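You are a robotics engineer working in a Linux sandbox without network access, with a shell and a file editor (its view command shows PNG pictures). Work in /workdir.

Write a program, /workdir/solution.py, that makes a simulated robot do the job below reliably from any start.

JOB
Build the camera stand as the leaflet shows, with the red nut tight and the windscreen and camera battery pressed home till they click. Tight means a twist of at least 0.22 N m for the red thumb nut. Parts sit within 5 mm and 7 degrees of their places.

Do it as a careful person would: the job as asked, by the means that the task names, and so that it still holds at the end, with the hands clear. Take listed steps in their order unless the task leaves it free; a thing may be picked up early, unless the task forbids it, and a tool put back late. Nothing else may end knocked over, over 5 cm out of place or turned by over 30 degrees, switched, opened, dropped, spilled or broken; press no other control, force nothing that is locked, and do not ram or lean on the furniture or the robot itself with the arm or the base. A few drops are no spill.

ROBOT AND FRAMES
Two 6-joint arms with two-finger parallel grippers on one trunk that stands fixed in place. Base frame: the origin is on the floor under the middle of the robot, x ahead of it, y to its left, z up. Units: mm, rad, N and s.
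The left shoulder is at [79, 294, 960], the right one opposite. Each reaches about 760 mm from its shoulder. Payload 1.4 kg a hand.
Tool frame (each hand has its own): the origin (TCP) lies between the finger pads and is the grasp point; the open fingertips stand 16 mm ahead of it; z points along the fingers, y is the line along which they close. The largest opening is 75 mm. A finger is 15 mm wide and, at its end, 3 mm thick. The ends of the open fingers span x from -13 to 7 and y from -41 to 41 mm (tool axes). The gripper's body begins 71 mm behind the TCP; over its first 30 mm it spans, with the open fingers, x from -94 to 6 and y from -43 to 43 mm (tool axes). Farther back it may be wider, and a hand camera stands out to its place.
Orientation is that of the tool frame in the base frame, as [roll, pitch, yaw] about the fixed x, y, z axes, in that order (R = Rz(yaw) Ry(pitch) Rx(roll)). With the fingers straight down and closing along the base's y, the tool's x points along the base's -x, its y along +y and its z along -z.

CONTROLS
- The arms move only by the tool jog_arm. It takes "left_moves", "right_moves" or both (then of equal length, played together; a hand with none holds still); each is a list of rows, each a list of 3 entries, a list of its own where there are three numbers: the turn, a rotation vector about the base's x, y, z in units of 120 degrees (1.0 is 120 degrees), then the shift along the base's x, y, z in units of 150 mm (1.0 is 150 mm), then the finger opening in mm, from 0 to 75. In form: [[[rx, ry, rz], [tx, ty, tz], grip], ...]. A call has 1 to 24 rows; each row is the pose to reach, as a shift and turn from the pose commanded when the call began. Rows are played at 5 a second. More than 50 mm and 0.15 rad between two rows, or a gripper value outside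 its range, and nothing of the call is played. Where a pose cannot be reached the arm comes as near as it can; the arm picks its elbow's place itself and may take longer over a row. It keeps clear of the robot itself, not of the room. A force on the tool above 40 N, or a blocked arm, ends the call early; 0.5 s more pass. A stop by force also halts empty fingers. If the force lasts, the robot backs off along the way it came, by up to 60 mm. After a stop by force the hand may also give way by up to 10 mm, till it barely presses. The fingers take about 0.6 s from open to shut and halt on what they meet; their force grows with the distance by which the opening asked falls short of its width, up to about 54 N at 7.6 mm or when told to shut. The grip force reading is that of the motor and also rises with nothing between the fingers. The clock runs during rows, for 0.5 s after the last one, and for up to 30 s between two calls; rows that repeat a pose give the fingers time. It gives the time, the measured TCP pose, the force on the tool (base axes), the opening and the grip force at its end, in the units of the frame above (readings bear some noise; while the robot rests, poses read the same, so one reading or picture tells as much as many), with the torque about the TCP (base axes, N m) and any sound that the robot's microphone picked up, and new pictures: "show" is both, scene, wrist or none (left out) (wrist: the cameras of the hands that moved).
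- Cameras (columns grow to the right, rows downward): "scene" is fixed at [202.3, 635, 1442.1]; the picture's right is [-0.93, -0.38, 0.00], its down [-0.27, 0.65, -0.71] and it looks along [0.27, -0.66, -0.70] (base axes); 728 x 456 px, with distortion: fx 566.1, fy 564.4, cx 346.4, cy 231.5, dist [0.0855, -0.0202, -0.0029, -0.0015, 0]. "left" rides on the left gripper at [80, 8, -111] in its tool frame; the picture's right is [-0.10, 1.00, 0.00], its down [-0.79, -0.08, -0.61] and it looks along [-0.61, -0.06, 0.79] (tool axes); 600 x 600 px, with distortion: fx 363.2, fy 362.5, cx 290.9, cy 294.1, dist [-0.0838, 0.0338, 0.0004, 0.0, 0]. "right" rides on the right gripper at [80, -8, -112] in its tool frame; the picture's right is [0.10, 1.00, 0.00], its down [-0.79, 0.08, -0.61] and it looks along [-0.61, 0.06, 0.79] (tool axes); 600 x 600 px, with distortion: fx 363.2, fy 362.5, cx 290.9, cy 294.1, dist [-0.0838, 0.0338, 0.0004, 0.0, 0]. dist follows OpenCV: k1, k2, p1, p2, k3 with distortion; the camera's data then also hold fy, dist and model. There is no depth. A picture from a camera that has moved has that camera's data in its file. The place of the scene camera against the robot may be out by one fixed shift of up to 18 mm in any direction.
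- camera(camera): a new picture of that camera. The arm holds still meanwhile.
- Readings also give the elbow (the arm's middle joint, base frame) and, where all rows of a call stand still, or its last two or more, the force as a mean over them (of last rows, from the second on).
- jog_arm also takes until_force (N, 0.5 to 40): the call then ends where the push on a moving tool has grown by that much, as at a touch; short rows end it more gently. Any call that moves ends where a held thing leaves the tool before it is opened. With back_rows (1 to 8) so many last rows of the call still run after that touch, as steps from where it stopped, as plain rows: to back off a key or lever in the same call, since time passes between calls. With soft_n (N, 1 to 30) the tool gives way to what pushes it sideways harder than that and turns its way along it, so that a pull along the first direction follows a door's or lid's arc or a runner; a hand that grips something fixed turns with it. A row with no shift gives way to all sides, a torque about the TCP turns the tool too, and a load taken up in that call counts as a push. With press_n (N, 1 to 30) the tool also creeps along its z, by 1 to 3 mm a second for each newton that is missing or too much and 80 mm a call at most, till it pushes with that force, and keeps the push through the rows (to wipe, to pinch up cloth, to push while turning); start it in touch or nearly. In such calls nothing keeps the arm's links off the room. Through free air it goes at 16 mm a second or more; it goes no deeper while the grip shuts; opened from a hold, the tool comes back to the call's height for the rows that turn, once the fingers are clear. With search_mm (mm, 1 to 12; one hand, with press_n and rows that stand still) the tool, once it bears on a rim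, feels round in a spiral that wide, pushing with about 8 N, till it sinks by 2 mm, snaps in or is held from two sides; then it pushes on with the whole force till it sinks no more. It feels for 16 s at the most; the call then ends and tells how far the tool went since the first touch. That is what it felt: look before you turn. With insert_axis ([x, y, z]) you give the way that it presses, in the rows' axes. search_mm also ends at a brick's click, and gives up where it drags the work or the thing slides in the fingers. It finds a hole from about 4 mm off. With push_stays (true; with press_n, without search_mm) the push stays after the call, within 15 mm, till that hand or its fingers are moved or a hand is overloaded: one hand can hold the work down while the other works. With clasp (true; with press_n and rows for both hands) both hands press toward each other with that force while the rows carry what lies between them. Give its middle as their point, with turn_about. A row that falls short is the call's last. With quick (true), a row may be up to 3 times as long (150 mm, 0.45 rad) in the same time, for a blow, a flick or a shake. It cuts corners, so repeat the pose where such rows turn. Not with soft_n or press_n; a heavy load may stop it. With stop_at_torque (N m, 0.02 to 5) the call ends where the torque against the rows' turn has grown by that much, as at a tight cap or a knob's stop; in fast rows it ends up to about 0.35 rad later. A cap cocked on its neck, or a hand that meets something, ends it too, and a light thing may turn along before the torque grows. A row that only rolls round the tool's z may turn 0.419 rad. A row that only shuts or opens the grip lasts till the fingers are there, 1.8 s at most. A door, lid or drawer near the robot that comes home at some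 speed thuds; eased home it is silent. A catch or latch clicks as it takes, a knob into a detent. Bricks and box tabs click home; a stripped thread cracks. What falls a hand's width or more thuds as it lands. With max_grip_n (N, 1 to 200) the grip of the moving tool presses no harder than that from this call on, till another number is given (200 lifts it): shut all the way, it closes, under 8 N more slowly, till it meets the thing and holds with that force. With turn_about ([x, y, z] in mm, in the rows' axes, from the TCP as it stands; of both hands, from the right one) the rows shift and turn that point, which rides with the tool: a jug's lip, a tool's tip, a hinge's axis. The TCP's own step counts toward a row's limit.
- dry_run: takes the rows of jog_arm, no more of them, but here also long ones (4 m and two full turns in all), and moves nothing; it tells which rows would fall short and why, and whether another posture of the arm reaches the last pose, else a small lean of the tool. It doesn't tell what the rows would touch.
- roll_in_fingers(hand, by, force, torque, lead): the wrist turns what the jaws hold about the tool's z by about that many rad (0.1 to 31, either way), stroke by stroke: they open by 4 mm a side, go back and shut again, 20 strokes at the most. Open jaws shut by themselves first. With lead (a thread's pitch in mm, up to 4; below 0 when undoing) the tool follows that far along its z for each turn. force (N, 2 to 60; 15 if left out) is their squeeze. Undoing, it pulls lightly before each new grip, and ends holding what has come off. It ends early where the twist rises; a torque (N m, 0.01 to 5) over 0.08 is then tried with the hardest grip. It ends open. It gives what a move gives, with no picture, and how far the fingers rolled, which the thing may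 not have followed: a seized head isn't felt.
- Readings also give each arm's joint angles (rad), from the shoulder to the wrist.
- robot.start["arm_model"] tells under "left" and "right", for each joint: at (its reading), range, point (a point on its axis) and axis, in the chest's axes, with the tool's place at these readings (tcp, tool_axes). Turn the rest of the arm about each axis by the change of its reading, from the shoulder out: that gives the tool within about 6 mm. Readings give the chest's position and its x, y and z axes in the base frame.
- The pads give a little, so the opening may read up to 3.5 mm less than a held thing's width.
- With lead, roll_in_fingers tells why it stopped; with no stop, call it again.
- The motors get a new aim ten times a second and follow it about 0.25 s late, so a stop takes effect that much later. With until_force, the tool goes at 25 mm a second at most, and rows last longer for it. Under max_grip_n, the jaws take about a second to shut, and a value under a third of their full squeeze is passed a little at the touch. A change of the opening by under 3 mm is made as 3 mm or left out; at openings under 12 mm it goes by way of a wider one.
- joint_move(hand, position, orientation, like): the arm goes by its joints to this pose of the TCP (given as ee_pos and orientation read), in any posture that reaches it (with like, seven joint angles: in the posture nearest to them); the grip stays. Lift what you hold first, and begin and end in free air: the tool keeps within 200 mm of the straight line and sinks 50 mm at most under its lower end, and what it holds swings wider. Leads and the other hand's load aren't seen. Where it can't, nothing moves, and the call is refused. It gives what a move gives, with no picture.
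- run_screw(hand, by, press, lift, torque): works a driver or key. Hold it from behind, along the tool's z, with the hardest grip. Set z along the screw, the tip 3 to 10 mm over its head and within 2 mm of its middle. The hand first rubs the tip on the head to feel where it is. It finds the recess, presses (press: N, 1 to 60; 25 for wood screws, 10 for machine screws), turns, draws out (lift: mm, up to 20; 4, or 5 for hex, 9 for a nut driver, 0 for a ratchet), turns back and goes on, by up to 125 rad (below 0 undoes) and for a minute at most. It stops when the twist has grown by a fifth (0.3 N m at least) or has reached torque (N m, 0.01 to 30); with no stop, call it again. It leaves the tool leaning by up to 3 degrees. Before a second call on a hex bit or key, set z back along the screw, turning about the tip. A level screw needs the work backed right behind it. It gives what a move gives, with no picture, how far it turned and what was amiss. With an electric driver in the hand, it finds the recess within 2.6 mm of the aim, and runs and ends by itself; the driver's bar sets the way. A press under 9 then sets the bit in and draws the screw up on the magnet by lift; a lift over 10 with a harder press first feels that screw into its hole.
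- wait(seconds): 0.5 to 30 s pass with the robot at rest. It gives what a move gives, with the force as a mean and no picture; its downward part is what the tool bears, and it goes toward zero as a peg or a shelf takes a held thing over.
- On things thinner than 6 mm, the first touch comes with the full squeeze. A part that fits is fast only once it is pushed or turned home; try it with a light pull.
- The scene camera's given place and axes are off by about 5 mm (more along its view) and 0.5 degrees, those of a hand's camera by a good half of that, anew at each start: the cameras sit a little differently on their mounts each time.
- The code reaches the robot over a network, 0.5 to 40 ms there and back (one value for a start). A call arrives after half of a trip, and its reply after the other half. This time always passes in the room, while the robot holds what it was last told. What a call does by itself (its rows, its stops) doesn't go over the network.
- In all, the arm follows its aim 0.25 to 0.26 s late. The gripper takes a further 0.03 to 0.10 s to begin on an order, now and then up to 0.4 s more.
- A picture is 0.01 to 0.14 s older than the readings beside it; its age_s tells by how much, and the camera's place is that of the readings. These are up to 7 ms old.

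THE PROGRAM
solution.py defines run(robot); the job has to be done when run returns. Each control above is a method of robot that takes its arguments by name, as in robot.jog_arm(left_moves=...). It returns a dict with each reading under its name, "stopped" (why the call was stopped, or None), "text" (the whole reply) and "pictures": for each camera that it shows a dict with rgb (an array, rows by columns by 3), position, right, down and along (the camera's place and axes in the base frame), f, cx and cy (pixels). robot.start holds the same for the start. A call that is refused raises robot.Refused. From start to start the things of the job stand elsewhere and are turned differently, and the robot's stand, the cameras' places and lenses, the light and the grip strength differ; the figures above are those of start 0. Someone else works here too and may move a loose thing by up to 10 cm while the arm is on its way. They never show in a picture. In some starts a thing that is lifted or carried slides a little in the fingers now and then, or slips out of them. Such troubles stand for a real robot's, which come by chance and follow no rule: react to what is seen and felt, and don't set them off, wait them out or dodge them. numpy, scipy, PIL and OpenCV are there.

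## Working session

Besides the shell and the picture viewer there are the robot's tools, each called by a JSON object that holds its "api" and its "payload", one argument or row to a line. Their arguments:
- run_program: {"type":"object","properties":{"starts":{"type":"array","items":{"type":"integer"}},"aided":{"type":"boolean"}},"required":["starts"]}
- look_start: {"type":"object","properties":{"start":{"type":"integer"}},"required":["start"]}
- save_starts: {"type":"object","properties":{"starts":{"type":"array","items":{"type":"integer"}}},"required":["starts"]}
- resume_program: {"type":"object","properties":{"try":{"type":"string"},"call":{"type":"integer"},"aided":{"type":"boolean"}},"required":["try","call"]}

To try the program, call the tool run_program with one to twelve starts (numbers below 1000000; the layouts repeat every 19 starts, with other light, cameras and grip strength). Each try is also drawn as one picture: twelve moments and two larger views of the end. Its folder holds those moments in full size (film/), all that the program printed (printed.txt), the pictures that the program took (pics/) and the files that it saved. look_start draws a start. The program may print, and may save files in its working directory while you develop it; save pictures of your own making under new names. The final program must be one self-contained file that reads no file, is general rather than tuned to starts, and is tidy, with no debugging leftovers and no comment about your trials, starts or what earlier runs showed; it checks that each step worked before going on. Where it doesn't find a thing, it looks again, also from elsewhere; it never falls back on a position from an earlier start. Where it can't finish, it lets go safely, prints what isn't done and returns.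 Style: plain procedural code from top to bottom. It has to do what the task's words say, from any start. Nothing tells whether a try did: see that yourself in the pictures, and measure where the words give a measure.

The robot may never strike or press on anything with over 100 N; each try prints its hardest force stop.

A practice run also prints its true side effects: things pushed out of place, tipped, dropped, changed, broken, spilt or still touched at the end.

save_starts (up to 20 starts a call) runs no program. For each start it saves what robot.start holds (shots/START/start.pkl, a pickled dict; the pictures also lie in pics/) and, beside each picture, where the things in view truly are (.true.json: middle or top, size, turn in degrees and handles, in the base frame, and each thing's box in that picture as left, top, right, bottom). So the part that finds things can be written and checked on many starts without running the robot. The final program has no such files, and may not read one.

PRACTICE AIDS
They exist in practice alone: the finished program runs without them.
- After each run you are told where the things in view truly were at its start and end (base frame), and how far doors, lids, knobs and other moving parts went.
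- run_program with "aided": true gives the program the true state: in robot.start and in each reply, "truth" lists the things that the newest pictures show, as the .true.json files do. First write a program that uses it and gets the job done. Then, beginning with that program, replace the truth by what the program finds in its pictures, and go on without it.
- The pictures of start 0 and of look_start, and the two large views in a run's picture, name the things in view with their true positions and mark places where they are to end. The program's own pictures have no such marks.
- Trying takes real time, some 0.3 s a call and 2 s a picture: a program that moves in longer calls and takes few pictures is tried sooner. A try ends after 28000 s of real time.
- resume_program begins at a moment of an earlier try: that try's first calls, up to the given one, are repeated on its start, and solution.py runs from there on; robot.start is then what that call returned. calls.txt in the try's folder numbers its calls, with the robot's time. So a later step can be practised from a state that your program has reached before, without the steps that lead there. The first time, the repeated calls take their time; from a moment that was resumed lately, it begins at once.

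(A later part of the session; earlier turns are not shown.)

```bash
cd /workdir && cat src/f_motion.py src/g_looking.py
```

```text
# ---------------------------------------------------------------- free room

SHELF = solid([box(-200, 163, -600, 600, 600, 872), box(-200, 135, -420, 420, 600, 925)])
LINK_RADIUS = 48.0


def place_of(job, b):
    return tool_pose(job.hands[b.hand]) @ b.pose if b.hand else b.pose


def arm_solids(hand, q=None, opening=None, bare=False):
    """The gripper and the links of an arm, each with its pose in the kit frame."""
    T, joints = forward(hand.name, posture(hand) if q is None else q)
    back = inv(kit_pose(hand))
    links = solid([limb(a, b, LINK_RADIUS - 6) for a, b in zip(joints[0], joints[0, 1:])])
    return [(gripper(hand.width if opening is None else opening, bare), back @ T[0]), (links, back)]


def obstacles(job, hand, skip=(), other_arm=True):
    found = [(S, np.eye(4)) for S in (*FIXTURES, LEAFLET, TRAY)] + [(SHELF, inv(kit_pose(hand)))]
    found += [(b.shape, place_of(job, b)) for name, b in job.things.items()
              if name not in skip and b.hand != hand.name]
    return found + (arm_solids(job.hands[OTHER[hand.name]]) if other_arm else [])


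def room(points, solids, cap=30.0, floor=True):
    """For each set of points, their least distance from the solids; the ground counts as a little farther."""
    flat = points.reshape(-1, 3)
    least = np.minimum(flat[:, 2] - ground(flat, 3) + 2.5, cap) if floor else np.full(len(flat), cap)
    x, y, z = np.ascontiguousarray(flat.T)
    for S, pose in solids:
        corners = carry(pose, S.corners)
        low, high = corners.min(0) - cap, corners.max(0) + cap
        near = np.flatnonzero((z < high[2]) & (x > low[0]) & (x < high[0]) & (y > low[1]) & (y < high[1]) & (z > low[2]))
        if len(near):
            least[near] = np.minimum(least[near], distance(S, carry(inv(pose), flat[near])))
    return least.reshape(points.shape[:-1]).min(-1)


def spread_over(poses, points):
    return points @ poses[:, :3, :3].transpose(0, 2, 1) + poses[:, None, :3, 3]


def clearance(hand, q, solids, opening, load=None):
    """How near the arm comes to the solids in each posture."""
    T, joints = forward(hand.name, q)
    back = inv(kit_pose(hand))
    links = np.concatenate([np.linspace(joints[:, k], joints[:, k + 1], n, axis=1)[:, skip:]
                            for k, n, skip in ((0, 6, 3), (1, 7, 1), (2, 3, 1), (3, 2, 1))], 1)
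    fingers = np.vstack([points + side * opening / 2 * Y for side, points in FINGER_SKIN.items()])
    least = np.minimum(room(spread_over(back @ T, fingers), solids), room(spread_over(back @ T, PALM_SKIN), solids, 34) - 4)
    if load is not None:
        least = np.minimum(least, room(spread_over(back @ T, load), solids))
    return np.minimum(least, room(carry(back, links), solids, 30 + LINK_RADIUS) - LINK_RADIUS)


def load_skin(job, hand):
    b = job.things.get(hand.load)
    return None if b is None else carry(b.pose, b.shape.skin[::3])


# ---------------------------------------------------------------- moving

def absorb(job, reply):
    for hand in job.hands.values():
        take_reading(hand, reply)
    job.heard += reply["text"].lower()


def play(job, hand, poses, may_stop=False, **options):
    """Sends the tool through poses, given as they are read. Tells whether it was stopped on the way."""
    poses = [T for a, b in zip([hand.aim, *poses], poses) for T in steps_to(a, apart(a, b), 45, 0.14)]
    for k in range(0, len(poses), 24):
        steps = [apart(hand.aim, T) for T in poses[k:k + 24]]
        rows = [[(s[3:] / np.radians(120)).tolist(), (s[:3] / 150).tolist(), float(hand.grip)] for s in steps]
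        reply = job.robot.jog_arm(**{hand.name + "_moves": rows}, **options)
        absorb(job, reply)
        aim, short = poses[k:k + 24][-1], "out of reach" in reply["text"]
        bumped, hand.leans = "leant on" in reply["text"] and not hand.leans, "leant on" in reply["text"]
        hand.aim = hand.read if reply["stopped"] or short and size(apart(hand.read, aim))[0] > 6 else aim
        if hand.load and hand.grip == 0 and lost_load(job, hand, reply):
            name, hand.load = hand.load, None
            forget(job, name)
            raise Trouble(f"the {name} slipped out of the {hand.name} hand")
        if reply["stopped"]:
            if may_stop:
                return True
            raise Trouble(f"the {hand.name} arm was stopped: {reply['stopped']}")
        if bumped or short and size(apart(hand.read, aim))[0] > 20:
            raise Trouble(f"the {hand.name} arm does not get through")
    return False


def forget(job, name):
    """Strikes a part from those whose places are known, and notes where to look for it first."""
    job.lost[name] = place_of(job, job.things.pop(name))


def lost_load(job, hand, reply):
    return hand.width < min(2, hand.held_width - 3) or "left the" in str(reply["stopped"])


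def steps_to(start, step, length, angle=0.1):
    count = int(max(size(step)[0] / length, np.linalg.norm(step[3:]) / angle)) + 1
    return [shove(start, step * k / count) for k in range(1, count + 1)]


def reading_at(hand, pose):
    q = postures_for(hand, pose)
    if leeway(q)[0] < -0.06:
        raise Trouble(f"a pose is out of the {hand.name} arm's reach")
    return readings_for(hand, q)[0]


def glide(job, hand, pose, length=12.0, hold=1, **options):
    """Moves the tool in a straight line by as much as it is away from the pose."""
    poses = steps_to(hand.aim, apart(hand.read, reading_at(hand, pose)), length)
    return play(job, hand, poses + poses[-1:] * hold, **options)


def home_in(job, hand, pose, tip):
    """Brings a point that rides with the tool onto its place against the joints' friction, each time from above."""
    goal, lever = reading_at(hand, pose), frame(tip)
    for gain in (0.9, 0.6, 0.5):
        error = apart(hand.read @ lever, goal @ lever)
        if np.linalg.norm(error[:2]) < 0.7 and abs(error[2]) < 2 and size(error)[1] < 1:
            return
        aim = shove(hand.aim @ lever, gain * error) @ inv(lever)
        play(job, hand, steps_to(hand.aim, apart(hand.aim, raised(aim, 12)), 8)
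             + [raised(aim, height) for height in (12, 9, 6, 4, 2.5, 1.5, 0.7, 0)])


def twists(hand, q, tip):
    """For each posture, the joints' torques (N mm) that one newton downward at the tip calls for."""
    q = np.atleast_2d(q)[:, None] + 1e-4 * np.eye(7, 6, -1)
    heights = (forward(hand.name, q.reshape(-1, 6))[0][:, 2] @ np.r_[tip, 1]).reshape(-1, 7)
    return (heights[:, :1] - heights[:, 1:]) / 1e-4


def leaning(hand, pose, tip, force):
    """The command that makes the soft joints press straight down at the tip while the tool is read at this pose."""
    q = backward(hand.name, pose)
    return forward(hand.name, q + force * twists(hand, q, tip) / STIFFNESS)[0][0]


def set_grip(job, hand, opening, **options):
    hand.grip = opening
    play(job, hand, [hand.aim] * 2, **options)


def between(hand, postures):
    """Closely spaced postures along straight lines in the joints, and how far along each one is."""
    q = [postures[0][None]]
    for a, b in zip(postures, postures[1:]):
        q.append(np.linspace(a, b, int(np.abs((b - a) * [650, 600, 450, 260, 220, 130]).max() / 14) + 2)[1:])
    q = np.vstack(q)
    T = forward(hand.name, q)[0]
    shifts = np.linalg.norm(np.diff(T[:, :3, 3], axis=0), axis=1)
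    turns = np.linalg.norm(np.diff(T[:, :3, :3], axis=0), axis=(1, 2)) / np.sqrt(2)
    return q, np.r_[0, np.cumsum(np.maximum(shifts, 300 * turns) + 1e-6)]


def detours(hand, start, goal):
    """Lists of postures to pass through, the plainest first."""
    def lifted(q, height):
        up = backward(hand.name, raised(forward(hand.name, q)[0][0], height))
        return up[0] if leeway(up)[0] > 0.03 else q - [0, height / 450, 0, 0, 0, 0]

    yield []
    heights = (0, 40, 90, 160, 240)
    for a, b in sorted(((a, b) for a in heights for b in heights), key=sum)[1:]:
        yield [lifted(start, a), lifted(goal, b)]
    chance = np.random.default_rng(0)
    for _ in range(120):
        middle = (start + goal) / 2 + chance.normal(size=6) * [0.4, 0.3, 0.3, 0.4, 0.4, 0.4] - [0, 0.45, 0, 0, 0, 0]
        yield [lifted(start, chance.choice(heights[:3])), middle, lifted(goal, chance.choice(heights[:3]))]


def travel(job, hand, pose, opening=None):
    """Takes the hand to a pose along a way that keeps clear of all that is known, slowly where it is close."""
    start, goal = posture(hand), postures_for(hand, pose)[0]
    solids, load = obstacles(job, hand), load_skin(job, hand)
    opening = hand.grip if opening is None else opening
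    wide, best = max(hand.width, opening), None
    for through in detours(hand, start, goal):
        if through and leeway(np.array(through)).min() < 0:
            continue
        q, along = between(hand, [start, *through, goal])
        free = clearance(hand, q, solids, wide, load)
        needed = np.minimum(20, np.minimum(free[0] - 1 + 0.2 * along, free[-1] - 1 + 0.2 * (along[-1] - along)))
        spare = (free - needed).min()
        if best is None or spare > best[0]:
            best = spare, q, along, free
        if spare >= 0:
            break
    spare, q, along, free = best
    if spare < -8:
        raise Trouble(f"no free way for the {hand.name} arm")
    marks = [0.0]
    while marks[-1] < along[-1]:
        near = free[np.abs(along - marks[-1]) < 40].min()
        marks.append(marks[-1] + min(np.clip(1.3 * near, 10, 36), 12 + 0.6 * marks[-1], 6 + 0.5 * (along[-1] - marks[-1])))
    poses = readings_for(hand, np.array([np.interp(marks[1:], along, angles) for angles in q.T]).T)
    slack = apart(hand.read, hand.aim)
    hand.grip = opening
    play(job, hand, [shove(T, slack * max(0, 0.8 - 0.2 * k)) for k, T in enumerate([*poses, *[poses[-1]] * 2])])
    hand.aim = shove(hand.aim, 0.3 * apart(hand.aim, hand.read))


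def park(job, hand):
    """Takes the hand up and out to its own side."""
    rest = inv(kit_pose(hand)) @ frame((290, 420 * SIDE[hand.name], 1010)) @ spin(Y, 180)
    if size(apart(tool_pose(hand), rest))[0] > 30:
        travel(job, hand, rest)


# ---------------------------------------------------------------- looking

GAZE = unit(np.array([0, -0.33, 1.0]))
BOARD_POINTS = np.array([p for p in level_grid(BOARD, 15, 0).reshape(-1, 3) if not within(PLATE, p, 15)])


def body_pose(V, b):
    return V.tool @ b.pose if b.hand else b.pose


def robot_bodies(job, V):
    """The grippers and links as bodies that may hide things."""
    found = []
    for hand in job.hands.values():
        own = V.hand == hand.name
        (fingers, pose), (links, back) = arm_solids(hand, bare=own)
        found += [body(fingers, np.eye(4), hand.name)] if own else [body(fingers, pose), body(links, back)]
    return found


def things_as_seen(job, views, skip=()):
    own = {V.hand for V in views}
    return [b if b.hand in own else body(b.shape, place_of(job, b)) for name, b in job.things.items()
            if name in PARTS and name not in skip]


def snap(job, hand):
    return view(job.robot.camera(camera=hand.name)["pictures"][hand.name], hand.name)


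def fit_kit(V, others, sigmas, start=np.zeros(6)):
    trial, kit = copy(V), body(KIT, np.eye(4))
    settle([trial], [kit], sigmas, others, start)
    trial.share, trial.seen, trial.met = kit.share, kit.seen, kit.met
    return trial


def look(job, hand, V=None):
    """Takes a picture and finds from the kit's edges where it was taken from."""
    V = V or snap(job, hand)
    expect(hand, V)
    V.robot, others = robot_bodies(job, V), things_as_seen(job, [V])
    best = fit_kit(V, others, (6, 5, 4, 3, 2, 1.5, 1, 1))
    if best.share < 0.72 and best.seen > 80:
        unsure, wide, chance = copy(hand), copy(V), np.random.default_rng(0)
        unsure.doubt = hand.doubt + np.diag(np.r_[np.zeros(18), np.full(6, 0.012 ** 2)])
        expect(unsure, wide)
        for _ in range(14):
            trial = fit_kit(wide, others, (14, 10, 7, 5, 3, 2, 1.5, 1, 1), chance.multivariate_normal(np.zeros(6), wide.doubt))
            if trial.share > best.share + 0.1 and trial.seen > 0.7 * best.seen:
                best, hand.doubt = trial, unsure.doubt if trial.share > 0.55 else hand.doubt
            if best.share > 0.72:
                break
    V.share = best.share
    if best.share > 0.55:
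        learn(hand, best)
        V = best
    board = BOARD_POINTS[in_sight(V, BOARD_POINTS, [(b.shape, body_pose(V, b), 3) for b in V.robot + others])]
    if len(board) > 40 or hand.white is None:
        hand.white = np.median(sample(V.rgb, pixels(V, board)) if len(board) else V.rgb.reshape(-1, 3), 0)
    V.white = hand.white
    return V


def viewpoint(job, hand, points, distances, cost=None, skip=(), keep_off=()):
    """A tool pose from which the hand's camera sees the points; cost rates the directions toward the camera."""
    target = points.mean(0)
    heading, rise, span, roll = (a.ravel() for a in np.meshgrid(
        np.radians(np.arange(0, 360, 15)), np.radians([12, 25, 40, 55, 70]), distances, np.radians(np.arange(0, 360, 30))))
    back = np.c_[np.cos(rise) * np.cos(heading), np.cos(rise) * np.sin(heading), np.sin(rise)]
    level = unit(np.cross(Z, back))
    right = np.cos(roll)[:, None] * level + np.sin(roll)[:, None] * np.cross(back, level)
    lenses = np.tile(np.eye(4), (len(back), 1, 1))
    lenses[:, :3, :3] = np.stack([right, np.cross(right, back), -back], 2) @ np.array([X, np.cross(GAZE, X), GAZE])
    lenses[:, :3, 3] = target + span[:, None] * back
    poses = lenses @ inv(hand.mount)
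    q = postures_for(hand, poses)
    costs = (0.15 * np.linalg.norm(q - posture(hand), axis=1) + 3 * np.maximum(0, 0.35 - leeway(q))
             + 0.004 * np.abs(span - distances[0]) + (0 if cost is None else cost(back)))
    order = np.argsort(costs)
    order = order[leeway(q[order]) > 0.1]
    solids = obstacles(job, hand) + list(keep_off)
    screens = obstacles(job, hand, (*skip, "unknown"))
    best = None
    for batch in np.array_split(order, len(order) // 60 + 1):
        if not len(batch) or best is not None and costs[batch[0]] > best[0]:
            break
        for k in batch[clearance(hand, q[batch], solids, WIDEST, load_skin(job, hand)) > 20]:
            covered = np.any([hidden(S, carry(inv(T), points), carry(inv(T), lenses[k, :3, 3]), 0) for S, T in screens], 0)
            if best is None or costs[k] + 3 * covered.mean() < best[0]:
                best = costs[k] + 3 * covered.mean(), poses[k]
    if best is None:
        raise Trouble(f"the {hand.name} camera finds no place to look from")
    return best[1]


def from_above(back):
    return 3 * (1 - back[:, 2])


def aslant(back):
    return 3 * np.abs(back[:, 2] - 0.65)


def look_at(job, points, distances, cost, skip=()):
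    """Looks at points with the hand on their side of the table."""
    hand = job.hands["left" if carry(kit_pose(job.hands["left"]), points.mean(0))[1] > 0 else "right"]
    park(job, job.hands[OTHER[hand.name]])
    travel(job, hand, viewpoint(job, hand, points, distances, cost, skip), WIDEST)
    return look(job, hand)


def greenness(V):
    r, g, b = V.rgb.transpose(2, 0, 1)
    return np.clip((g - np.maximum(r, b)) / (g + 15), 0, 0.25)


def fit_plate(job, hand, V):
    """Finds the kit from the plate's green patch in this view, and learns the arm's errors from it."""
    V.tool, V.mount = tool_pose(hand), hand.mount
    green = greenness(V)
    outlines = cv2.findContours((green > 0.11).astype(np.uint8), cv2.RETR_EXTERNAL, cv2.CHAIN_APPROX_NONE)[0]
    patch = shape([*KIT.pieces[:1], painted(box(*PLATE, 0, PLATE_TOP), None, 1000)])
    for outline in sorted(outlines, key=cv2.contourArea, reverse=True)[:2]:
        middle, sides, angle = cv2.minAreaRect(on_level(V, outline[:, 0], PLATE_TOP)[:, :2].astype(np.float32))
        if not (85 < min(sides) < 140 and 150 < max(sides) < 220):
            continue
        heading = (angle + (90 if sides[0] > sides[1] else 0) + 90) % 180 - 90
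        trial = copy(hand)
        trial.kit = kit_pose(hand) @ frame((*middle, 0)) @ spin(Z, heading) @ frame((-np.mean(GREEN[:2]), 0, 0))
        rough = copy(V)
        rough.tone = cv2.merge([200 * green] * 3)
        expect(trial, rough)
        settle([rough], [body(patch, np.eye(4))], (20, 15, 10, 6, 4, 3, 2, 1.5),
               [body(gripper(hand.width, True), np.eye(4), hand.name)])
        learn(trial, rough)
        job.hands[hand.name] = trial
        fitted = look(job, trial, V)
        if fitted.share > 0.6:
            return fitted
        job.hands[hand.name] = hand
    return None


def find_kit(job, name):
    """Lets one hand look over the table till it has the plate well in view."""
    for x, y in ((0, 0), (0, 0), (0, 130), (0, -130), (-90, 0), (90, 0), (0, 250), (0, -250)):
        hand = job.hands[name]
        patch = carry(frame((x - 20, y, PLATE_TOP)), square(50, 80, 0))
        travel(job, hand, viewpoint(job, hand, patch, (400, 450), from_above), WIDEST)
        V = fit_plate(job, hand, snap(job, hand))
        if V:
            return V
    raise Trouble("the stand plate is not to be found")
```

```bash
cd /workdir && cat src/h_finding.py
```

```text
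# ---------------------------------------------------------------- finding the parts

WORK_AREA = (-200, 225, -480, 480)
LOOKOUTS = ((130, -100), (130, 130), (-110, 0), (-110, 200), (-120, -200), (40, 300), (40, -300), (-100, 380),
            (-100, -380), (170, -330))
LOW_THINGS = solid([box(-330, 330, -450, 450, 0, 70)])
HUES = {"red": (-6, 20), "orange": (-53, 15), "yellow": (-78, 13), "blue": (138, 25)}
PAST_THE_EDGE = box(-600, -186, -900, 900, -60, TABLE_TOP)
PLAIN = ("silver", "white")
RESTING = (3, 3, 2, 5, 5, 8)


def colour_map(V, colour):
    """From 1 where the picture has this colour to -1 where it has not."""
    if colour not in V.maps:
        r, g, b = np.log((V.rgb + 4) / (V.white + 4).astype(np.float32)).transpose(2, 0, 1)
        strength, light = np.hypot(r - g, b - g), np.maximum(np.maximum(r, g), b)
        if colour in HUES:
            hue, width = HUES[colour]
            value = np.minimum((strength - 0.33) / 0.1, (width - np.abs(np.degrees(np.arctan2(b - g, r - g)) - hue)) / 6)
        elif colour == "dark":
            value = np.minimum((-0.45 - light) / 0.15, (0.3 - strength) / 0.08)
        elif colour == "light":
            value = np.maximum((light + 0.6) / 0.12, (strength - 0.17) / 0.06)
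        else:
            usual = cv2.medianBlur(np.clip(80 * light + 160, 0, 255).astype(np.uint8), 75)
            odd = np.maximum(np.abs(light - (usual - 160.0) / 80), cv2.medianBlur(np.uint8(100 * np.minimum(strength, 2)), 75) / 300)
            value = np.minimum((odd - 0.1) / 0.06, (0.25 - strength) / 0.08)
        V.maps[colour] = np.clip(value, -1, 1).astype(np.float32)
    return V.maps[colour]


def outline(V, piece, pose):
    """The outline of a convex piece in the picture, or None."""
    corners = np.vstack([piece["low"], piece["high"]]) if "planes" in piece else piece["edges"][:, 0]
    points = carry(inv(lens_pose(V)) @ pose, corners)
    points = points[points[:, 2] > 20]
    return cv2.convexHull(np.round(project(V, points)).astype(np.int32)) if len(points) > 2 else None


def unexplained(V, colour, others):
    """1 where the picture may show a part of this colour, 0 where something known stands."""
    mask = np.ones(V.rgb.shape[:2], np.float32)
    known = [(p, np.eye(4)) for p in KIT.pieces[3:]]
    if colour not in HUES:
        for piece, value in ((PAST_THE_EDGE, 0), (KIT.pieces[2], 0), (KIT.pieces[0], 1)):
            edge = np.concatenate([np.linspace(a, b, 12) for a, b in piece["edges"][:, :2]])
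            polygon = outline(V, dict(edges=edge[:, None]), np.eye(4))
            if polygon is not None:
                cv2.fillConvexPoly(mask, polygon, value)
    for piece, pose in known + [(p, body_pose(V, b)) for b in V.robot + others for p in b.shape.pieces]:
        polygon = outline(V, piece, pose) if "planes" in piece else None
        if polygon is not None:
            cv2.fillConvexPoly(mask, polygon, 0)
    return cv2.erode(mask, np.ones((5, 5)))


def figure(V, S, pose):
    """The part as the view would show it: 1 for its colour, 2 for a light patch; and where that cut-out lies."""
    eye = carry(inv(pose), lens_pose(V)[:3, 3])
    polygons = [(outline(V, p, pose), 1 if "planes" in p else 2) for p in S.pieces if p.get("colour") == S.colour
                or p.get("colour") == "light" and unit(eye - p["edges"][0, 0]) @ p["edges"][0, 2] > 0.15]
    if any(polygon is None for polygon, _ in polygons):
        return None, None
    x, y, width, height = cv2.boundingRect(np.vstack([polygon for polygon, _ in polygons]))
    if max(width, height) > 900:
        return None, None
    drawing = np.zeros((height, width), np.uint8)
    for polygon, value in polygons:
        cv2.fillConvexPoly(drawing, polygon - (x, y), value)
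    return drawing, np.array([x, y])


def cut_out(image, corner, shape_):
    return cv2.warpAffine(image, np.c_[np.eye(2), -corner], shape_[::-1], flags=cv2.INTER_NEAREST)


def colour_match(V, S, pose, mask):
    """The area in mm2 that has the expected colour less that which has not, and the whole area in view."""
    drawing, corner = figure(V, S, pose)
    if drawing is None:
        return 0.0, 0.0
    weight = cut_out(mask, corner, drawing.shape) * (np.linalg.norm(
        carry(pose, S.middle) - lens_pose(V)[:3, 3]) / V.lens[0, 0]) ** 2
    match = sum((cut_out(colour_map(V, colour), corner, drawing.shape) * weight)[drawing == value].sum()
                for value, colour in ((1, S.colour), (2, "light")))
    return match, weight[drawing > 0].sum()


def seeds(S, views, masks):
    """The places with most of the part's colour, each with the view that shows it best."""
    grid = level_grid(WORK_AREA, 5, carry(S.rests[0], S.core)[2])
    flat = grid.reshape(-1, 3)
    maps = [(sample(cv2.GaussianBlur((colour_map(V, S.colour) + 0.7) * mask, (0, 0), 9), pixels(V, flat))
             * in_sight(V, flat, [])).reshape(grid.shape[:2]) for V, mask in zip(views, masks)]
    total = np.sum(maps, 0) * ~within(TRAY_AREA, grid, -10) * np.where(grid[..., 0] > BOARD[1], 0.6, 1)
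    for _ in range(5):
        k = np.unravel_index(total.argmax(), total.shape)
        if total[k] < 0.25:
            return
        total[np.linalg.norm(grid - grid[k], axis=2) < 45] = 0
        yield grid[k], int(np.argmax([m[k] / np.linalg.norm(lens_pose(V)[:3, 3] - grid[k]) ** 0.3
                                      for m, V in zip(maps, views)]))


def guesses(S, V, mask, seed):
    """For each side that the part can lie on, the ways in which its outline best covers its colour near a seed."""
    evidence, level, spot, kept = colour_map(V, S.colour) * mask, float(ground(seed)), pixels(V, seed), []
    patch = np.maximum(evidence, colour_map(V, "light") * mask * 0.5)
    for rest in S.rests:
        found = []
        for yaw in range(0, 360, 10):
            pose = spin(Z, yaw) @ rest
            core = carry(pose, S.core)
            drawing, corner = figure(V, S, frame(on_level(V, spot, level + core[2])[0] - core) @ pose)
            if drawing is None:
                continue
            pad = max(drawing.shape) * 2 // 3
            window = np.add(drawing.shape, 2 * pad).tolist()
            match = sum(cv2.matchTemplate(cut_out(image, corner - pad, window), np.float32(drawing == value), cv2.TM_CCORR)
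                        for value, image in ((1, evidence), (2, patch)) if (drawing == value).any())
            _, score, _, shift = cv2.minMaxLoc(match)
            there = on_level(V, spot + shift - pad, level + core[2])[0]
            found.append((score, frame(there - core + (ground(there) - level) * Z) @ pose))
        best = []
        for score, pose in sorted(found, key=lambda f: -f[0]):
            if len(best) < 4 and all(differ(S, pose, T, 15, 35) for _, T in best):
                best.append((score, pose))
        kept += best
    return [pose for score, pose in kept if score > 0.4 * max(score for score, _ in kept)]


def nearest_turn(S, pose, aim):
    """Of the poses in which the part looks as in this one, the one turned most like aim."""
    best = max((pose @ T for T in S.turns), key=lambda T: np.trace(T[:3, :3].T @ aim[:3, :3]))
    if S.round:
        D = best[:3, :3].T @ aim[:3, :3]
        best = best @ spin(Z, np.degrees(np.arctan2(D[1, 0] - D[0, 1], D[0, 0] + D[1, 1])))
    return best


def offset(S, pose, aim):
    """How many mm and degrees a part is from where it should be."""
    pose = nearest_turn(S, pose, aim)
    return np.linalg.norm(carry(pose, S.middle) - carry(aim, S.middle)), size(apart(pose, aim))[1]


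def twins(S, pose):
    """The other poses in which the part's coloured body fills the same room."""
    found = [pose]
    for T in S.twins:
        if all(differ(S, pose @ T, other, 6, 25) for other in found) and carry(pose @ T, S.corners)[:, 2].min() > -15:
            found.append(pose @ T)
    return found[1:]


def jostled(S, pose):
    """Some poses near to this one."""
    core = frame(carry(pose, S.core))
    steps = np.random.default_rng(0).normal(size=(8, 6)) * [5, 5, 3, 0.1, 0.1, 0.2]
    return [nudge(core, step) @ inv(core) @ pose for step in steps]


def differ(S, A, B, mm, degrees):
    shift, angle = offset(S, A, B)
    return shift > mm or angle > degrees


def grounded(S, pose):
    """The pose, raised if need be till no corner lies under the ground."""
    corners = carry(pose, S.corners)
    return raised(pose, np.clip((ground(corners, -3) - corners[:, 2]).max(), 0, 4))


def hollow_match(V, S, pose):
    """For a part that is open at the bottom only: from 1 if the end in view fits that to -1 if it does not."""
    top = S.corners[:, 2].max()
    facing = unit(carry(inv(pose), lens_pose(V)[:3, 3]) - S.middle)[2]
    middle, rim = (carry(pose, ring(radius, 16, top * (facing > 0))) for radius in (4, 12.5))
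    if abs(facing) < 0.45 or not in_sight(V, middle, [(b.shape, body_pose(V, b), 0) for b in V.robot]).all():
        return 0
    inner, outer = (sample(V.rgb, pixels(V, points))[:, 0] + 4 for points in (middle, rim))
    return -np.sign(facing) * np.clip((np.log(np.median(outer) / np.percentile(inner, 20)) - 0.16) / 0.1, -1, 1)


def rate(S, pose, views, masks, others, spread=RESTING):
    """Fits a guess to the views that show it and tells how well it agrees with them."""
    used = [k for k, V in enumerate(views) if in_sight(V, carry(pose, S.skin[::20]), [
        (b.shape, body_pose(V, b), 0) for b in V.robot]).mean() > 0.3]
    b = body(S, pose, spread=spread)
    b.score, b.share, b.match, b.seen = -np.inf, 0, 0, 0
    if used:
        settle([copy(views[k]) for k in used], [b], (4, 3, 3, 2, 1.5, 1, 1), [body(KIT, np.eye(4)), *others])
        match, area = np.sum([colour_match(views[k], S, b.pose, masks[k]) for k in used], 0)
        usual = max(np.abs(T[2, :3] - b.pose[2, :3]).max() < 0.5 for T in [S.rests[0] @ T for T in S.turns] + [np.eye(4)])
        b.match, b.pose = match / max(area, 1), grounded(S, b.pose)
        b.score = b.met - 0.38 * b.seen + match / (40 if S.colour in PLAIN else 12) + (10 + 0.02 * b.seen) * usual
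    return b


def plausible(b):
    if b.shape.colour in PLAIN:
        return b.share > 0.6 and b.seen > 50
    return b.seen > 30 and any(b.share > share and b.match > match for share, match in ((0.55, 0.25), (0.72, -0.3), (0.88, -0.6)))


def search(job, name, views, hints=()):
    """All the ways in which the views allow the part to lie, the best first."""
    S, others = PARTS[name], things_as_seen(job, [], (name,))
    masks = [unexplained(V, S.colour, others) for V in views]
    found = [rate(S, pose, views, masks, others, (1.5, 1.5, 2, 2, 2, 3)) for pose in hints]
    for seed, k in seeds(S, views, masks):
        if any(plausible(b) and b.share > 0.72 for b in found):
            break
        first = sorted((rate(S, pose, views, masks, others) for pose in guesses(S, views[k], masks[k], seed)),
                       key=lambda b: -b.score)
        for b in first[:3]:
            b = max([b] + [rate(S, pose, views, masks, others) for pose in jostled(S, b.pose) if b.share < 0.75],
                    key=lambda b: b.score)
            found += [b] + [rate(S, pose, views, masks, others) for pose in twins(S, b.pose)]
        found += first[3:]
    found = sorted(filter(plausible, found), key=lambda b: -b.score)
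    return [b for k, b in enumerate(found) if all(differ(S, b.pose, o.pose, 6, 25) for o in found[:k])]


def holder_poses(S):
    return [frame(S.holder[:3]) @ T for T in about_z(4 if len(S.turns) == 1 else 1)] if S.holder else []


def adopt(job, name, found):
    """Enters a part at its likeliest pose, along with the rival poses."""
    S, best = PARTS[name], found[0]
    job.things[name] = body(S, best.pose)
    job.things[name].rivals = ([(0, best.pose @ T) for T in flat_turns(2 * S.middle[2])[::2]] if S.hollow else
                               [(b.score, b.pose) for b in found])


def hunt(job, name, views=()):
    """Looks for a part where it was last seen and then all over the table, and makes sure from a second side."""
    if name in job.things:
        forget(job, name)
    S, views, hints, spots = PARTS[name], list(views), holder_poses(PARTS[name]), [np.r_[spot, 50] for spot in LOOKOUTS]
    if name in job.lost:
        last = carry(job.lost[name], S.middle)
        spots = [np.r_[last[:2], min(last[2], 50)], *sorted(spots, key=lambda spot: np.linalg.norm(spot - last))]
        if is_due(job, name) and np.linalg.norm((last - carry(seat_of(job, name), S.middle))[:2]) < 40:
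            hints += [raised(seat_of(job, name), height) @ spin(axis, lean) for height in np.arange(0, S.rim + 4, 5)
                      for axis, lean in ((X, 0), (X, 8), (X, -8), (Y, 8), (Y, -8))]
            spots.insert(0, carry(seat_of(job, name), S.middle))
    for spot in spots:
        job.things["unknown"] = body(LOW_THINGS, np.eye(4))
        try:
            views.append(look_at(job, square(20, 20, spot[2], spot), (300, 350, 400, 250),
                                 from_above if spot[2] <= 50 else aslant))
            found = search(job, name, views, hints)
            if found:
                adopt(job, name, found)
                sight = unit(lens_pose(views[-1])[:3, 3] - carry(found[0].pose, S.middle))
                views.append(look_at(job, carry(found[0].pose, S.skin[::40]), (250, 300, 350),
                                     lambda back: aslant(back) + 3 * np.abs(back @ sight - 0.75), (name,)))
                found = search(job, name, views, [b.pose for b in found[:3]] + hints)
                if found:
                    return adopt(job, name, found)
        except Trouble as trouble:
            print(f"while looking for the {name}: {trouble}")
        finally:
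            del job.things["unknown"]
        job.things.pop(name, None)
    raise Trouble(f"the {name} is not to be found")
```

```bash
cd /workdir && cat src/i_grasps.py src/j_handling.py
```

```text
# ---------------------------------------------------------------- choosing grasps

FINGERTIP, APPROACH, REGRASP = 15.7, 45.0, 3.0


def backed(T, length):
    return T @ frame((0, 0, -length))


def opened(width, by=15):
    return min(width + by, WIDEST)


def grasps_of(S):
    """The tool poses, in the part's frame, in which the fingers hold the part and touch it nowhere else."""
    if not hasattr(S, "grasps"):
        rows = []
        for point, axis, width, cost in S.grips:
            across = np.roll(axis, 1)
            middle = frame(point, np.c_[np.cross(axis, across), axis, across])
            shut, wide = gripper(width + 1), gripper(opened(width))
            for angle, flip, (beyond, extra) in product(range(0, 360, 15), (0, 180), ((13, 0), (8, 0.2), (3, 0.7))):
                T = backed(middle @ spin(Y, angle) @ spin(Z, flip), FINGERTIP - beyond)
                points = carry(inv(T), S.skin[::2])
                if distance(shut, points).min() > 0 and distance(wide, np.vstack([points, points + 20 * Z])).min() > 2.5:
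                    rows.append((T, width, cost + extra))
        S.grasps = grasp_list(*zip(*rows))
    return S.grasps


def grasp_list(poses, widths, costs):
    return SimpleNamespace(poses=np.array(poses), widths=np.array(widths, float), costs=np.array(costs, float))


def lowest(tools):
    return (tools[:, 2, :3] @ OUTERMOST.T).min(1) + tools[:, 2, 3]


def tool_costs(hand, tools, widths, lift, solids, by=15):
    """What it costs to come to these tool poses from behind and to rise from them; inf where it cannot be done."""
    costs = np.full(len(tools), np.inf)
    i = np.flatnonzero((tools[:, 2, 2] < 0.5) & (lowest(tools) > TABLE_TOP))
    postures = [postures_for(hand, T) for T in (tools[i], backed(tools[i], APPROACH), raised(tools[i], lift))]
    margin = np.min([leeway(q) for q in postures], 0)
    postures.append((2 * postures[0] + postures[1]) / 3)
    for width in set(widths[i[margin > 0.07]]):
        k = np.flatnonzero((margin > 0.07) & (widths[i] == width))
        if solids is None:
            free = room(spread_over(tools[i[k]], gripper(opened(width, by)).corners), [])
        else:
            free = np.min([clearance(hand, q[k], solids, opened(width, by)) for q in postures], 0)
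        costs[i[k]] = np.where(free > 3.5, 3 * np.maximum(0, 0.3 - margin[k]) + 0.2 * np.maximum(0, 7 - free), np.inf)
    for T in hand.shunned:
        costs += 2.5 * ((np.linalg.norm(tools[:, :3, 3] - T[:3, 3], axis=1) < 60)
                        & ((tools[:, :3, :3] * T[:3, :3]).sum((1, 2)) > 2.85))
    return costs + 0.6 * np.maximum(0, 0.2 + SIDE[hand.name] * tools[:, 1, 2])


def access(hand, S, grasps, pose, lift, solids=None, by=15):
    """What each grasp costs with the part at this pose, and the turn of the part that suits it best."""
    turns = np.array(S.turns)
    tools = (pose @ turns[:, None] @ grasps.poses).reshape(-1, 4, 4)
    costs = tool_costs(hand, tools, np.tile(grasps.widths, len(turns)), lift, solids, by).reshape(len(turns), -1)
    return costs.min(0), turns[costs.argmin(0)]


def is_due(job, name):
    """Whether all the parts that come before this one are in."""
    return job.done >= set(list(PARTS)[:list(PARTS).index(name)])


def seat_of(job, name):
    S = PARTS[name]
    return S.seat if S.base == "kit" else job.things[S.base].pose @ S.seat


def lift_for(job, name):
    """How far a part has to rise to be clear of its holder or its seat."""
    S, pose = PARTS[name], job.things[name].pose
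    if S.holder and np.linalg.norm(carry(pose, S.middle)[:2] - S.holder[:2]) < 10 and abs(pose[2, 2]) > 0.9:
        return S.holder[3] + 18
    if is_due(job, name) and offset(S, pose, seat_of(job, name))[0] < S.depth + 5:
        return S.depth + 18
    return 30.0


def free_spots(job, name, count):
    """Level spots on the plate or the board that are far from all else, the best first."""
    S, left = PARTS[name], job.hands["left"]
    spots = level_grid(BOARD, 10, 0).reshape(-1, 3)
    spots[:, 2] = ground(spots)
    reach = S.radius + 6
    flat = within(PLATE, spots, -reach) | (within(BOARD, spots, -reach) & ~within(PLATE, spots, reach))
    spots = spots[flat]
    free = room(spots[:, None] + np.outer([15, 60, 120, 170], Z), obstacles(job, left, (name,), False), 110, False)
    score = np.where(free > reach + 12, free - 0.25 * np.linalg.norm(carry(kit_pose(left), spots)[:, :2] - (370, 0), axis=1),
                     -np.inf)
    found = []
    while len(found) < count and score.max() > -np.inf:
        found.append(spots[score.argmax()])
        score[np.linalg.norm(spots - found[-1], axis=1) < 440 / count] = -np.inf
    return found


def resting_poses(job, name):
    S = PARTS[name]
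    return [frame(spot) @ T @ rest for spot in free_spots(job, name, 4) for rest in S.rests[:S.firm] for T in about_z(12)]


def meeting_poses(job, S):
    """Poses over the table in which a part might be passed from hand to hand."""
    chance, count = np.random.default_rng(0), 40000
    poses = np.tile(np.eye(4), (count, 1, 1))
    poses[:, :3, :3] = Rotation.random(count, chance).as_matrix()
    poses[:, :3, 3] = chance.uniform((-155, -240, 60), (-70, 240, 220), (count, 3)) - kit_pose(job.hands["left"])[1, 3] * Y
    return poses @ frame(-S.middle)


def hand_gaps(giver, width, takers):
    """The gap between one gripper that holds a part and the other as it comes to each of these grasps."""
    gaps = np.zeros(len(takers.poses))
    for taker_width in set(takers.widths):
        k = takers.widths == taker_width
        poses = np.concatenate([inv(giver) @ backed(takers.poses[k], length) for length in (0, 20)])
        first, second = opened(width, 10), opened(taker_width, 12)
        gaps[k] = np.minimum(room(spread_over(poses, gripper_skin(second)[::3]), [(gripper(first), np.eye(4))], 25, False),
                             room(spread_over(inv(poses), gripper_skin(first)[::3]), [(gripper(second), np.eye(4))], 25, False)
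                             ).reshape(2, -1).min(0)
    return gaps


def varied(grasps, costs, count):
    """The cheapest grasps that are not much like each other."""
    costs, chosen = costs.copy(), []
    while len(chosen) < count and costs.min() < np.inf:
        chosen.append(costs.argmin())
        T = grasps.poses[chosen[-1]]
        costs[(np.linalg.norm(grasps.poses[:, :3, 3] - T[:3, 3], axis=1) < 7)
              & ((grasps.poses[:, :3, :3] * T[:3, :3]).sum((1, 2)) > 2.9)] = np.inf
    return chosen


def meeting_costs(hand, meetings, grasp):
    costs, way = np.full(len(meetings), np.inf), meetings[:, :3, :3] @ grasp[:3, 2]
    i = np.flatnonzero((way[:, 0] > -0.6) & (way[:, 1] * SIDE[hand.name] < 0.3) & (way[:, 2] < 0.5))
    tools = meetings[i] @ grasp
    margin = leeway(postures_for(hand, tools))
    i, tools, margin = i[margin > 0.08], tools[margin > 0.08], margin[margin > 0.08]
    margin = np.minimum(margin, leeway(postures_for(hand, backed(tools, APPROACH))))
    costs[i] = np.where((margin > 0.08) & (lowest(tools) > 20), 3 * np.maximum(0, 0.3 - margin), np.inf)
    return costs


def handovers(job, S, giver, held, chosen, grasps, values):
    """Ways to pass a part on from the chosen grasps, each a cost, both grasps and the meeting pose."""
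    taker = job.hands[OTHER[giver.name]]
    turns = S.turns[::max(1, len(S.turns) // 4)]
    good = varied(grasps, values + grasps.costs, 100 // len(turns))
    if not good or not chosen:
        return []
    takers = grasp_list([T @ grasps.poses[k] for k in good for T in turns], np.repeat(grasps.widths[good], len(turns)),
                        np.repeat((values + grasps.costs)[good], len(turns)))
    meetings, ways = meeting_poses(job, S), []
    taking = np.array([meeting_costs(taker, meetings, T) for T in takers.poses])
    for k in chosen:
        giving = meeting_costs(giver, meetings, held.poses[k]) + 0.002 * meetings[:, 2, 3]
        i = np.flatnonzero(giving < np.inf)
        gaps = hand_gaps(held.poses[k], held.widths[k], takers)
        costs = taking[:, i] + giving[i] + np.where(gaps > 5, takers.costs + 0.1 * np.maximum(0, 20 - gaps), np.inf)[:, None]
        ways += [(costs[j, m] + REGRASP, k, takers.poses[j], takers.widths[j], meetings[i[m]])
                 for j, m in np.argwhere(costs < min(costs.min(initial=99) + 1.5, 99))]
    return sorted(ways, key=lambda way: way[0])


def seating_costs(job, name, grasps):
    S = PARTS[name]
    return {hand.name: access(hand, S, grasps, raised(seat_of(job, name), S.slack), S.depth + 20 - S.slack,
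                              obstacles(job, hand, (name,), False), 8) for hand in job.hands.values()}


def with_regrasp(job, name, grasps, values, wanted):
    """What finishing costs from each grasp if the part may first be set down or handed over once more."""
    S, better = PARTS[name], {side: costs.copy() for side, costs in values.items()}
    for pose in resting_poses(job, name):
        costs = {side: access(hand, S, grasps, pose, 30)[0] for side, hand in job.hands.items()}
        onward = min((costs[side] + grasps.costs + values[side]).min() for side in HANDS) + REGRASP
        better = {side: np.minimum(better[side], costs[side] + onward) for side in HANDS}
    for side, hand in job.hands.items():
        for cost, k, *_ in handovers(job, S, hand, grasps, varied(grasps, wanted[side], 60), grasps, values[OTHER[side]]):
            better[side][k] = min(better[side][k], cost)
    return better


def picking_costs(job, name, hand, grasps):
    """For each grasp: what picking the part up costs, its turn for that, and a slant that helps the hand to reach."""
    b, solids, lift = job.things[name], obstacles(job, hand, (name,), False), lift_for(job, name)
    slants = np.array([spin(X, degrees) for degrees in ((0,) if lift > 30 else (0, 6, -6))])
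    costs, turns = zip(*[access(hand, b.shape, grasp_list(grasps.poses @ T, grasps.widths, grasps.costs), b.pose, lift, solids)
                         for T in slants])
    costs = np.array(costs) + np.array([0, 2, 2])[:len(slants), None]
    best = costs.argmin(0)
    return costs.min(0) + grasps.costs, np.array(turns)[best, np.arange(len(best))], slants[best]


def choose_pick(job, name):
    """The hand, the grasp, its width and the slant with which to pick a part up."""
    b, S = job.things[name], PARTS[name]
    grasps = grasps_of(S)
    if S.round and abs(b.pose[2, 2]) < 0.9:
        b.pose = b.pose @ spin(Z, np.degrees(np.arctan2(b.pose[2, 1], b.pose[2, 0])))
    picks = {side: picking_costs(job, name, hand, grasps) for side, hand in job.hands.items()}
    first = {side: picks[side][0] for side in HANDS}
    values = {side: costs for side, (costs, _) in seating_costs(job, name, grasps).items()}
    for regrasps in range(3):
        side = min(HANDS, key=lambda side: (first[side] + values[side]).min())
        k = (first[side] + values[side]).argmin()
        if first[side][k] + values[side][k] < REGRASP * (regrasps + 1.5) or regrasps == 2:
            break
        values = with_regrasp(job, name, grasps, values, first)
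    if first[side][k] + values[side][k] == np.inf:
        raise Trouble(f"no grasp leads the {name} to its place")
    b.pose = b.pose @ picks[side][1][k]
    return job.hands[side], grasps.poses[k], grasps.widths[k], picks[side][2][k]


# ---------------------------------------------------------------- picking up, passing on and setting down

IN_HAND, SLID = (4, 0.5, 4, 1.5, 8, 1.5), (8, 1, 8, 3, 18, 3)
SEATED, SETTLING = (0.4, 0.4, 1.5, 0.7, 0.7, 1.5), (1.5, 1.5, 6, 2.5, 3.5, 2.5)
COARSE, FINE = (10, 8, 6, 4, 3, 2, 1.5, 1, 1), (5, 4, 3, 2, 1.5, 1, 1, 0.8, 0.8)


def squashed(S, axis, ratio):
    """A soft shape pressed flatter along an axis."""
    A, S = np.eye(3) + (ratio - 1) * np.outer(axis, axis), copy(S)
    planes = np.c_[S.planes[:, :3] @ inv(A), S.planes[:, 3]]
    S.planes = planes / np.linalg.norm(planes[:, :3], axis=1, keepdims=True)
    S.P, S.tangent, S.N1, S.N2 = S.P @ A, unit(S.tangent @ A), unit(S.N1 @ inv(A)), unit(S.N2 @ inv(A))
    return S


def shape_now(job, b):
    hand = job.hands.get(b.hand)
    return squashed(b.shape, b.pose[1, :3], (hand.width + 0.5) / hand.held_width) if hand and b.shape.give else b.shape


def best_start(views, b, others):
    """Puts a body where its edges fit best, of its own pose and others within about twice its spread."""
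    chance, best = np.random.default_rng(0), None
    for k in range(16):
        step = chance.normal(size=6) * np.r_[b.spread[:3], np.radians(b.spread[3:])] * (1.8 if k else 0)
        trial = body(b.shape, nudge(b.pivot, step) @ inv(b.pivot) @ b.pose, b.hand, b.spread, b.pivot)
        settle([copy(V) for V in views], [trial], COARSE, others)
        trial.score = trial.met - 0.5 * trial.seen - 8 * (k > 0)
        best = trial if best is None or trial.score > best.score else best
        if best.share > 0.72:
            break
    b.pose = best.pose


def observe(job, hands, spreads):
    """Looks with these hands' cameras and fits the named things, each within its spread, and the hands together."""
    views = [look(job, hand) for hand in hands]
    own = [V.hand for V in views]
    bodies = {}
    for name, spread in spreads.items():
        b = job.things[name]
        pose = place_of(job, b)
        bodies[name] = (body(shape_now(job, b), b.pose, b.hand, spread, np.eye(4)) if b.hand in own else
                        body(shape_now(job, b), pose, None, spread, pose if spread in (SEATED, SETTLING) else None))
    others = [body(KIT, np.eye(4)), *things_as_seen(job, views, spreads)]
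    for b in bodies.values():
        best_start(views, b, others + [o for o in bodies.values() if o is not b])
    settle(views, list(bodies.values()), FINE, others)
    for name, b in bodies.items():
        b.good = b.share > 0.55 and b.seen > 25
    if all(b.good or b.seen <= 25 for b in bodies.values()):
        for hand, V in zip(hands, views):
            learn(hand, V)
    for name, b in bodies.items():
        old = job.things[name]
        if b.good:
            pose = nearest_turn(b.shape, b.pose, old.pose if b.hand == old.hand else place_of(job, old))
            pose = grounded(b.shape, pose) if b.spread == RESTING else pose
            old.pose = pose if b.hand == old.hand else inv(tool_pose(job.hands[old.hand])) @ pose
    return views, bodies


def take(job, hand, name, grasp, width, slant=np.eye(4)):
    """Shuts the fingers on a part that lies about or that the other hand holds."""
    b = job.things[name]
    travel(job, hand, backed(place_of(job, b) @ grasp @ slant, APPROACH), opened(width))
    if not observe(job, [hand], {name: RESTING if b.hand is None else (3, 3, 3, 2, 2, 2)})[1][name].good:
        raise Trouble(f"the {name} is not where it was")
    pose = place_of(job, b) @ grasp @ slant
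    glide(job, hand, backed(pose, 20), hold=2)
    glide(job, hand, pose, 5, hold=2)
    miss = size(apart(tool_pose(hand), pose))[0]
    if miss > 6:
        raise Trouble(f"the {hand.name} hand met something on its way to the {name}")
    if miss > 1.5:
        glide(job, hand, pose, 5)
    set_grip(job, hand, 0, max_grip_n=b.shape.squeeze)
    if not width - 4 - b.shape.give < hand.width < width + 3:
        raise Trouble(f"the {hand.name} hand did not get hold of the {name}")
    giver = job.hands.get(b.hand)
    b.pose, b.hand = inv(grasp), hand.name
    hand.load, hand.held_width = name, width
    if giver:
        back_off(job, giver)


def back_off(job, hand):
    """Opens the fingers a little and draws them back."""
    hand.load = None
    set_grip(job, hand, opened(hand.held_width, 9), max_grip_n=200)
    glide(job, hand, backed(tool_pose(hand), APPROACH), 8)


def let_go(job, hand):
    b = job.things[hand.load]
    b.pose, b.hand = place_of(job, b), None
    back_off(job, hand)


def check_hold(job, hand):
    """Finds how the part lies in the fingers."""
    if not any(observe(job, [hand], {hand.load: spread})[1][hand.load].good for spread in (IN_HAND, SLID)):
        raise Trouble(f"the {hand.load} does not show in the {hand.name} hand")


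def make_sure(job, name):
    """Looks at a part from close by till it is clear which way round it lies."""
    b, S = job.things[name], PARTS[name]
    taken = []
    while len(b.rivals) > 1 and b.rivals[0][0] - b.rivals[1][0] < 45 and len(taken) < 3:
        axis = b.pose[:3, :3] @ S.telltale
        V = look_at(job, carry(b.pose, S.skin[::40]), (170, 210, 260), lambda back: 4 * (
            1 - np.abs(back @ axis)) + sum(2 * (back @ old > 0.9) for old in taken), (name,))
        taken.append(unit(lens_pose(V)[:3, 3] - b.pose[:3, 3]))
        others = things_as_seen(job, [], (name,))
        mask = unexplained(V, S.colour, others)
        fits = [rate(S, pose, [V], [mask], others) for _, pose in b.rivals]
        if not any(plausible(fit) for fit in fits):
            raise Trouble(f"the {name} is not where it was")
        b.rivals = sorted(((score + (40 * hollow_match(V, S, fit.pose) if S.hollow else fit.score), pose)
                           for (score, pose), fit in zip(b.rivals, fits)), key=lambda rival: -rival[0])
        b.pose = b.rivals[0][1]
    b.rivals = []


def pick_up(job, name):
    make_sure(job, name)
    hand, grasp, width, slant = choose_pick(job, name)
    lift = lift_for(job, name)
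    park(job, job.hands[OTHER[hand.name]])
    take(job, hand, name, grasp, width, slant)
    glide(job, hand, raised(tool_pose(hand), lift), 6)
    check_hold(job, hand)


def present_grasp(job, name):
    b = job.things[name]
    return grasp_list([inv(b.pose)], [job.hands[b.hand].held_width], [0])


def set_down(job, hand, pose):
    b = job.things[hand.load]
    travel(job, hand, raised(pose, 25) @ inv(b.pose))
    check_hold(job, hand)
    glide(job, hand, raised(pose, 8) @ inv(b.pose), hold=2)
    glide(job, hand, raised(pose, -1) @ inv(b.pose), 3)
    let_go(job, hand)
    b.pose = pose


def hand_over(job, giver, grasp, width, meeting):
    name, taker = giver.load, job.hands[OTHER[giver.name]]
    park(job, taker)
    travel(job, giver, meeting @ inv(job.things[name].pose))
    check_hold(job, giver)
    take(job, taker, name, grasp, width)
    park(job, giver)
    check_hold(job, taker)


def meeting_is_free(job, name, grasp, width, meeting):
    """Whether both arms have room at a meeting."""
    b = job.things[name]
    giver, taker = job.hands[b.hand], job.hands[OTHER[b.hand]]
    given, taken = (np.concatenate([postures_for(hand, backed(T, length)) for length in (0, APPROACH)])
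                    for hand, T in ((giver, meeting @ inv(b.pose)), (taker, meeting @ grasp)))
    return (clearance(giver, given, obstacles(job, giver, (name,), False), WIDEST, load_skin(job, giver)).min() > 20
            and clearance(taker, taken, obstacles(job, taker, (name,), False), WIDEST).min() > 20
            and clearance(taker, taken, arm_solids(giver, given[0])[1:], WIDEST).min() > 25
            and clearance(giver, given, arm_solids(taker, taken[0])[1:], WIDEST).min() > 25)


def regrasp(job, name):
    """Sets the held part down or passes it to the other hand, whichever brings it nearer to its seat."""
    S, hand = PARTS[name], job.hands[job.things[name].hand]
    grasps, held, lying_about = grasps_of(S), present_grasp(job, name), resting_poses(job, name)
    values = {side: costs for side, (costs, _) in seating_costs(job, name, grasps).items()}
    solids = {side: obstacles(job, job.hands[side], (name,), False) for side in HANDS}
    for _ in range(3):
        downs = []
        for pose in lying_about:
            (cost,), (turned,) = access(hand, S, held, pose, 30, solids[hand.name], 10)
            if cost < np.inf:
                downs.append((cost + REGRASP + min((access(job.hands[side], S, grasps, pose, 30, solids[side])[0]
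                                                    + grasps.costs + values[side]).min() for side in HANDS), pose @ turned))
        cost, pose = min(downs, key=lambda down: down[0], default=(np.inf, None))
        for passing, _, grasp, width, meeting in handovers(job, S, hand, held, [0], grasps, values[OTHER[hand.name]])[:300]:
            if passing + 0.5 < cost and meeting_is_free(job, name, grasp, width, meeting):
                return hand_over(job, hand, grasp, width, meeting)
        if cost < np.inf:
            return set_down(job, hand, pose)
        values = with_regrasp(job, name, grasps, values, {side: grasps.costs for side in HANDS})
    raise Trouble(f"no regrasp leads the {name} to its place")
```

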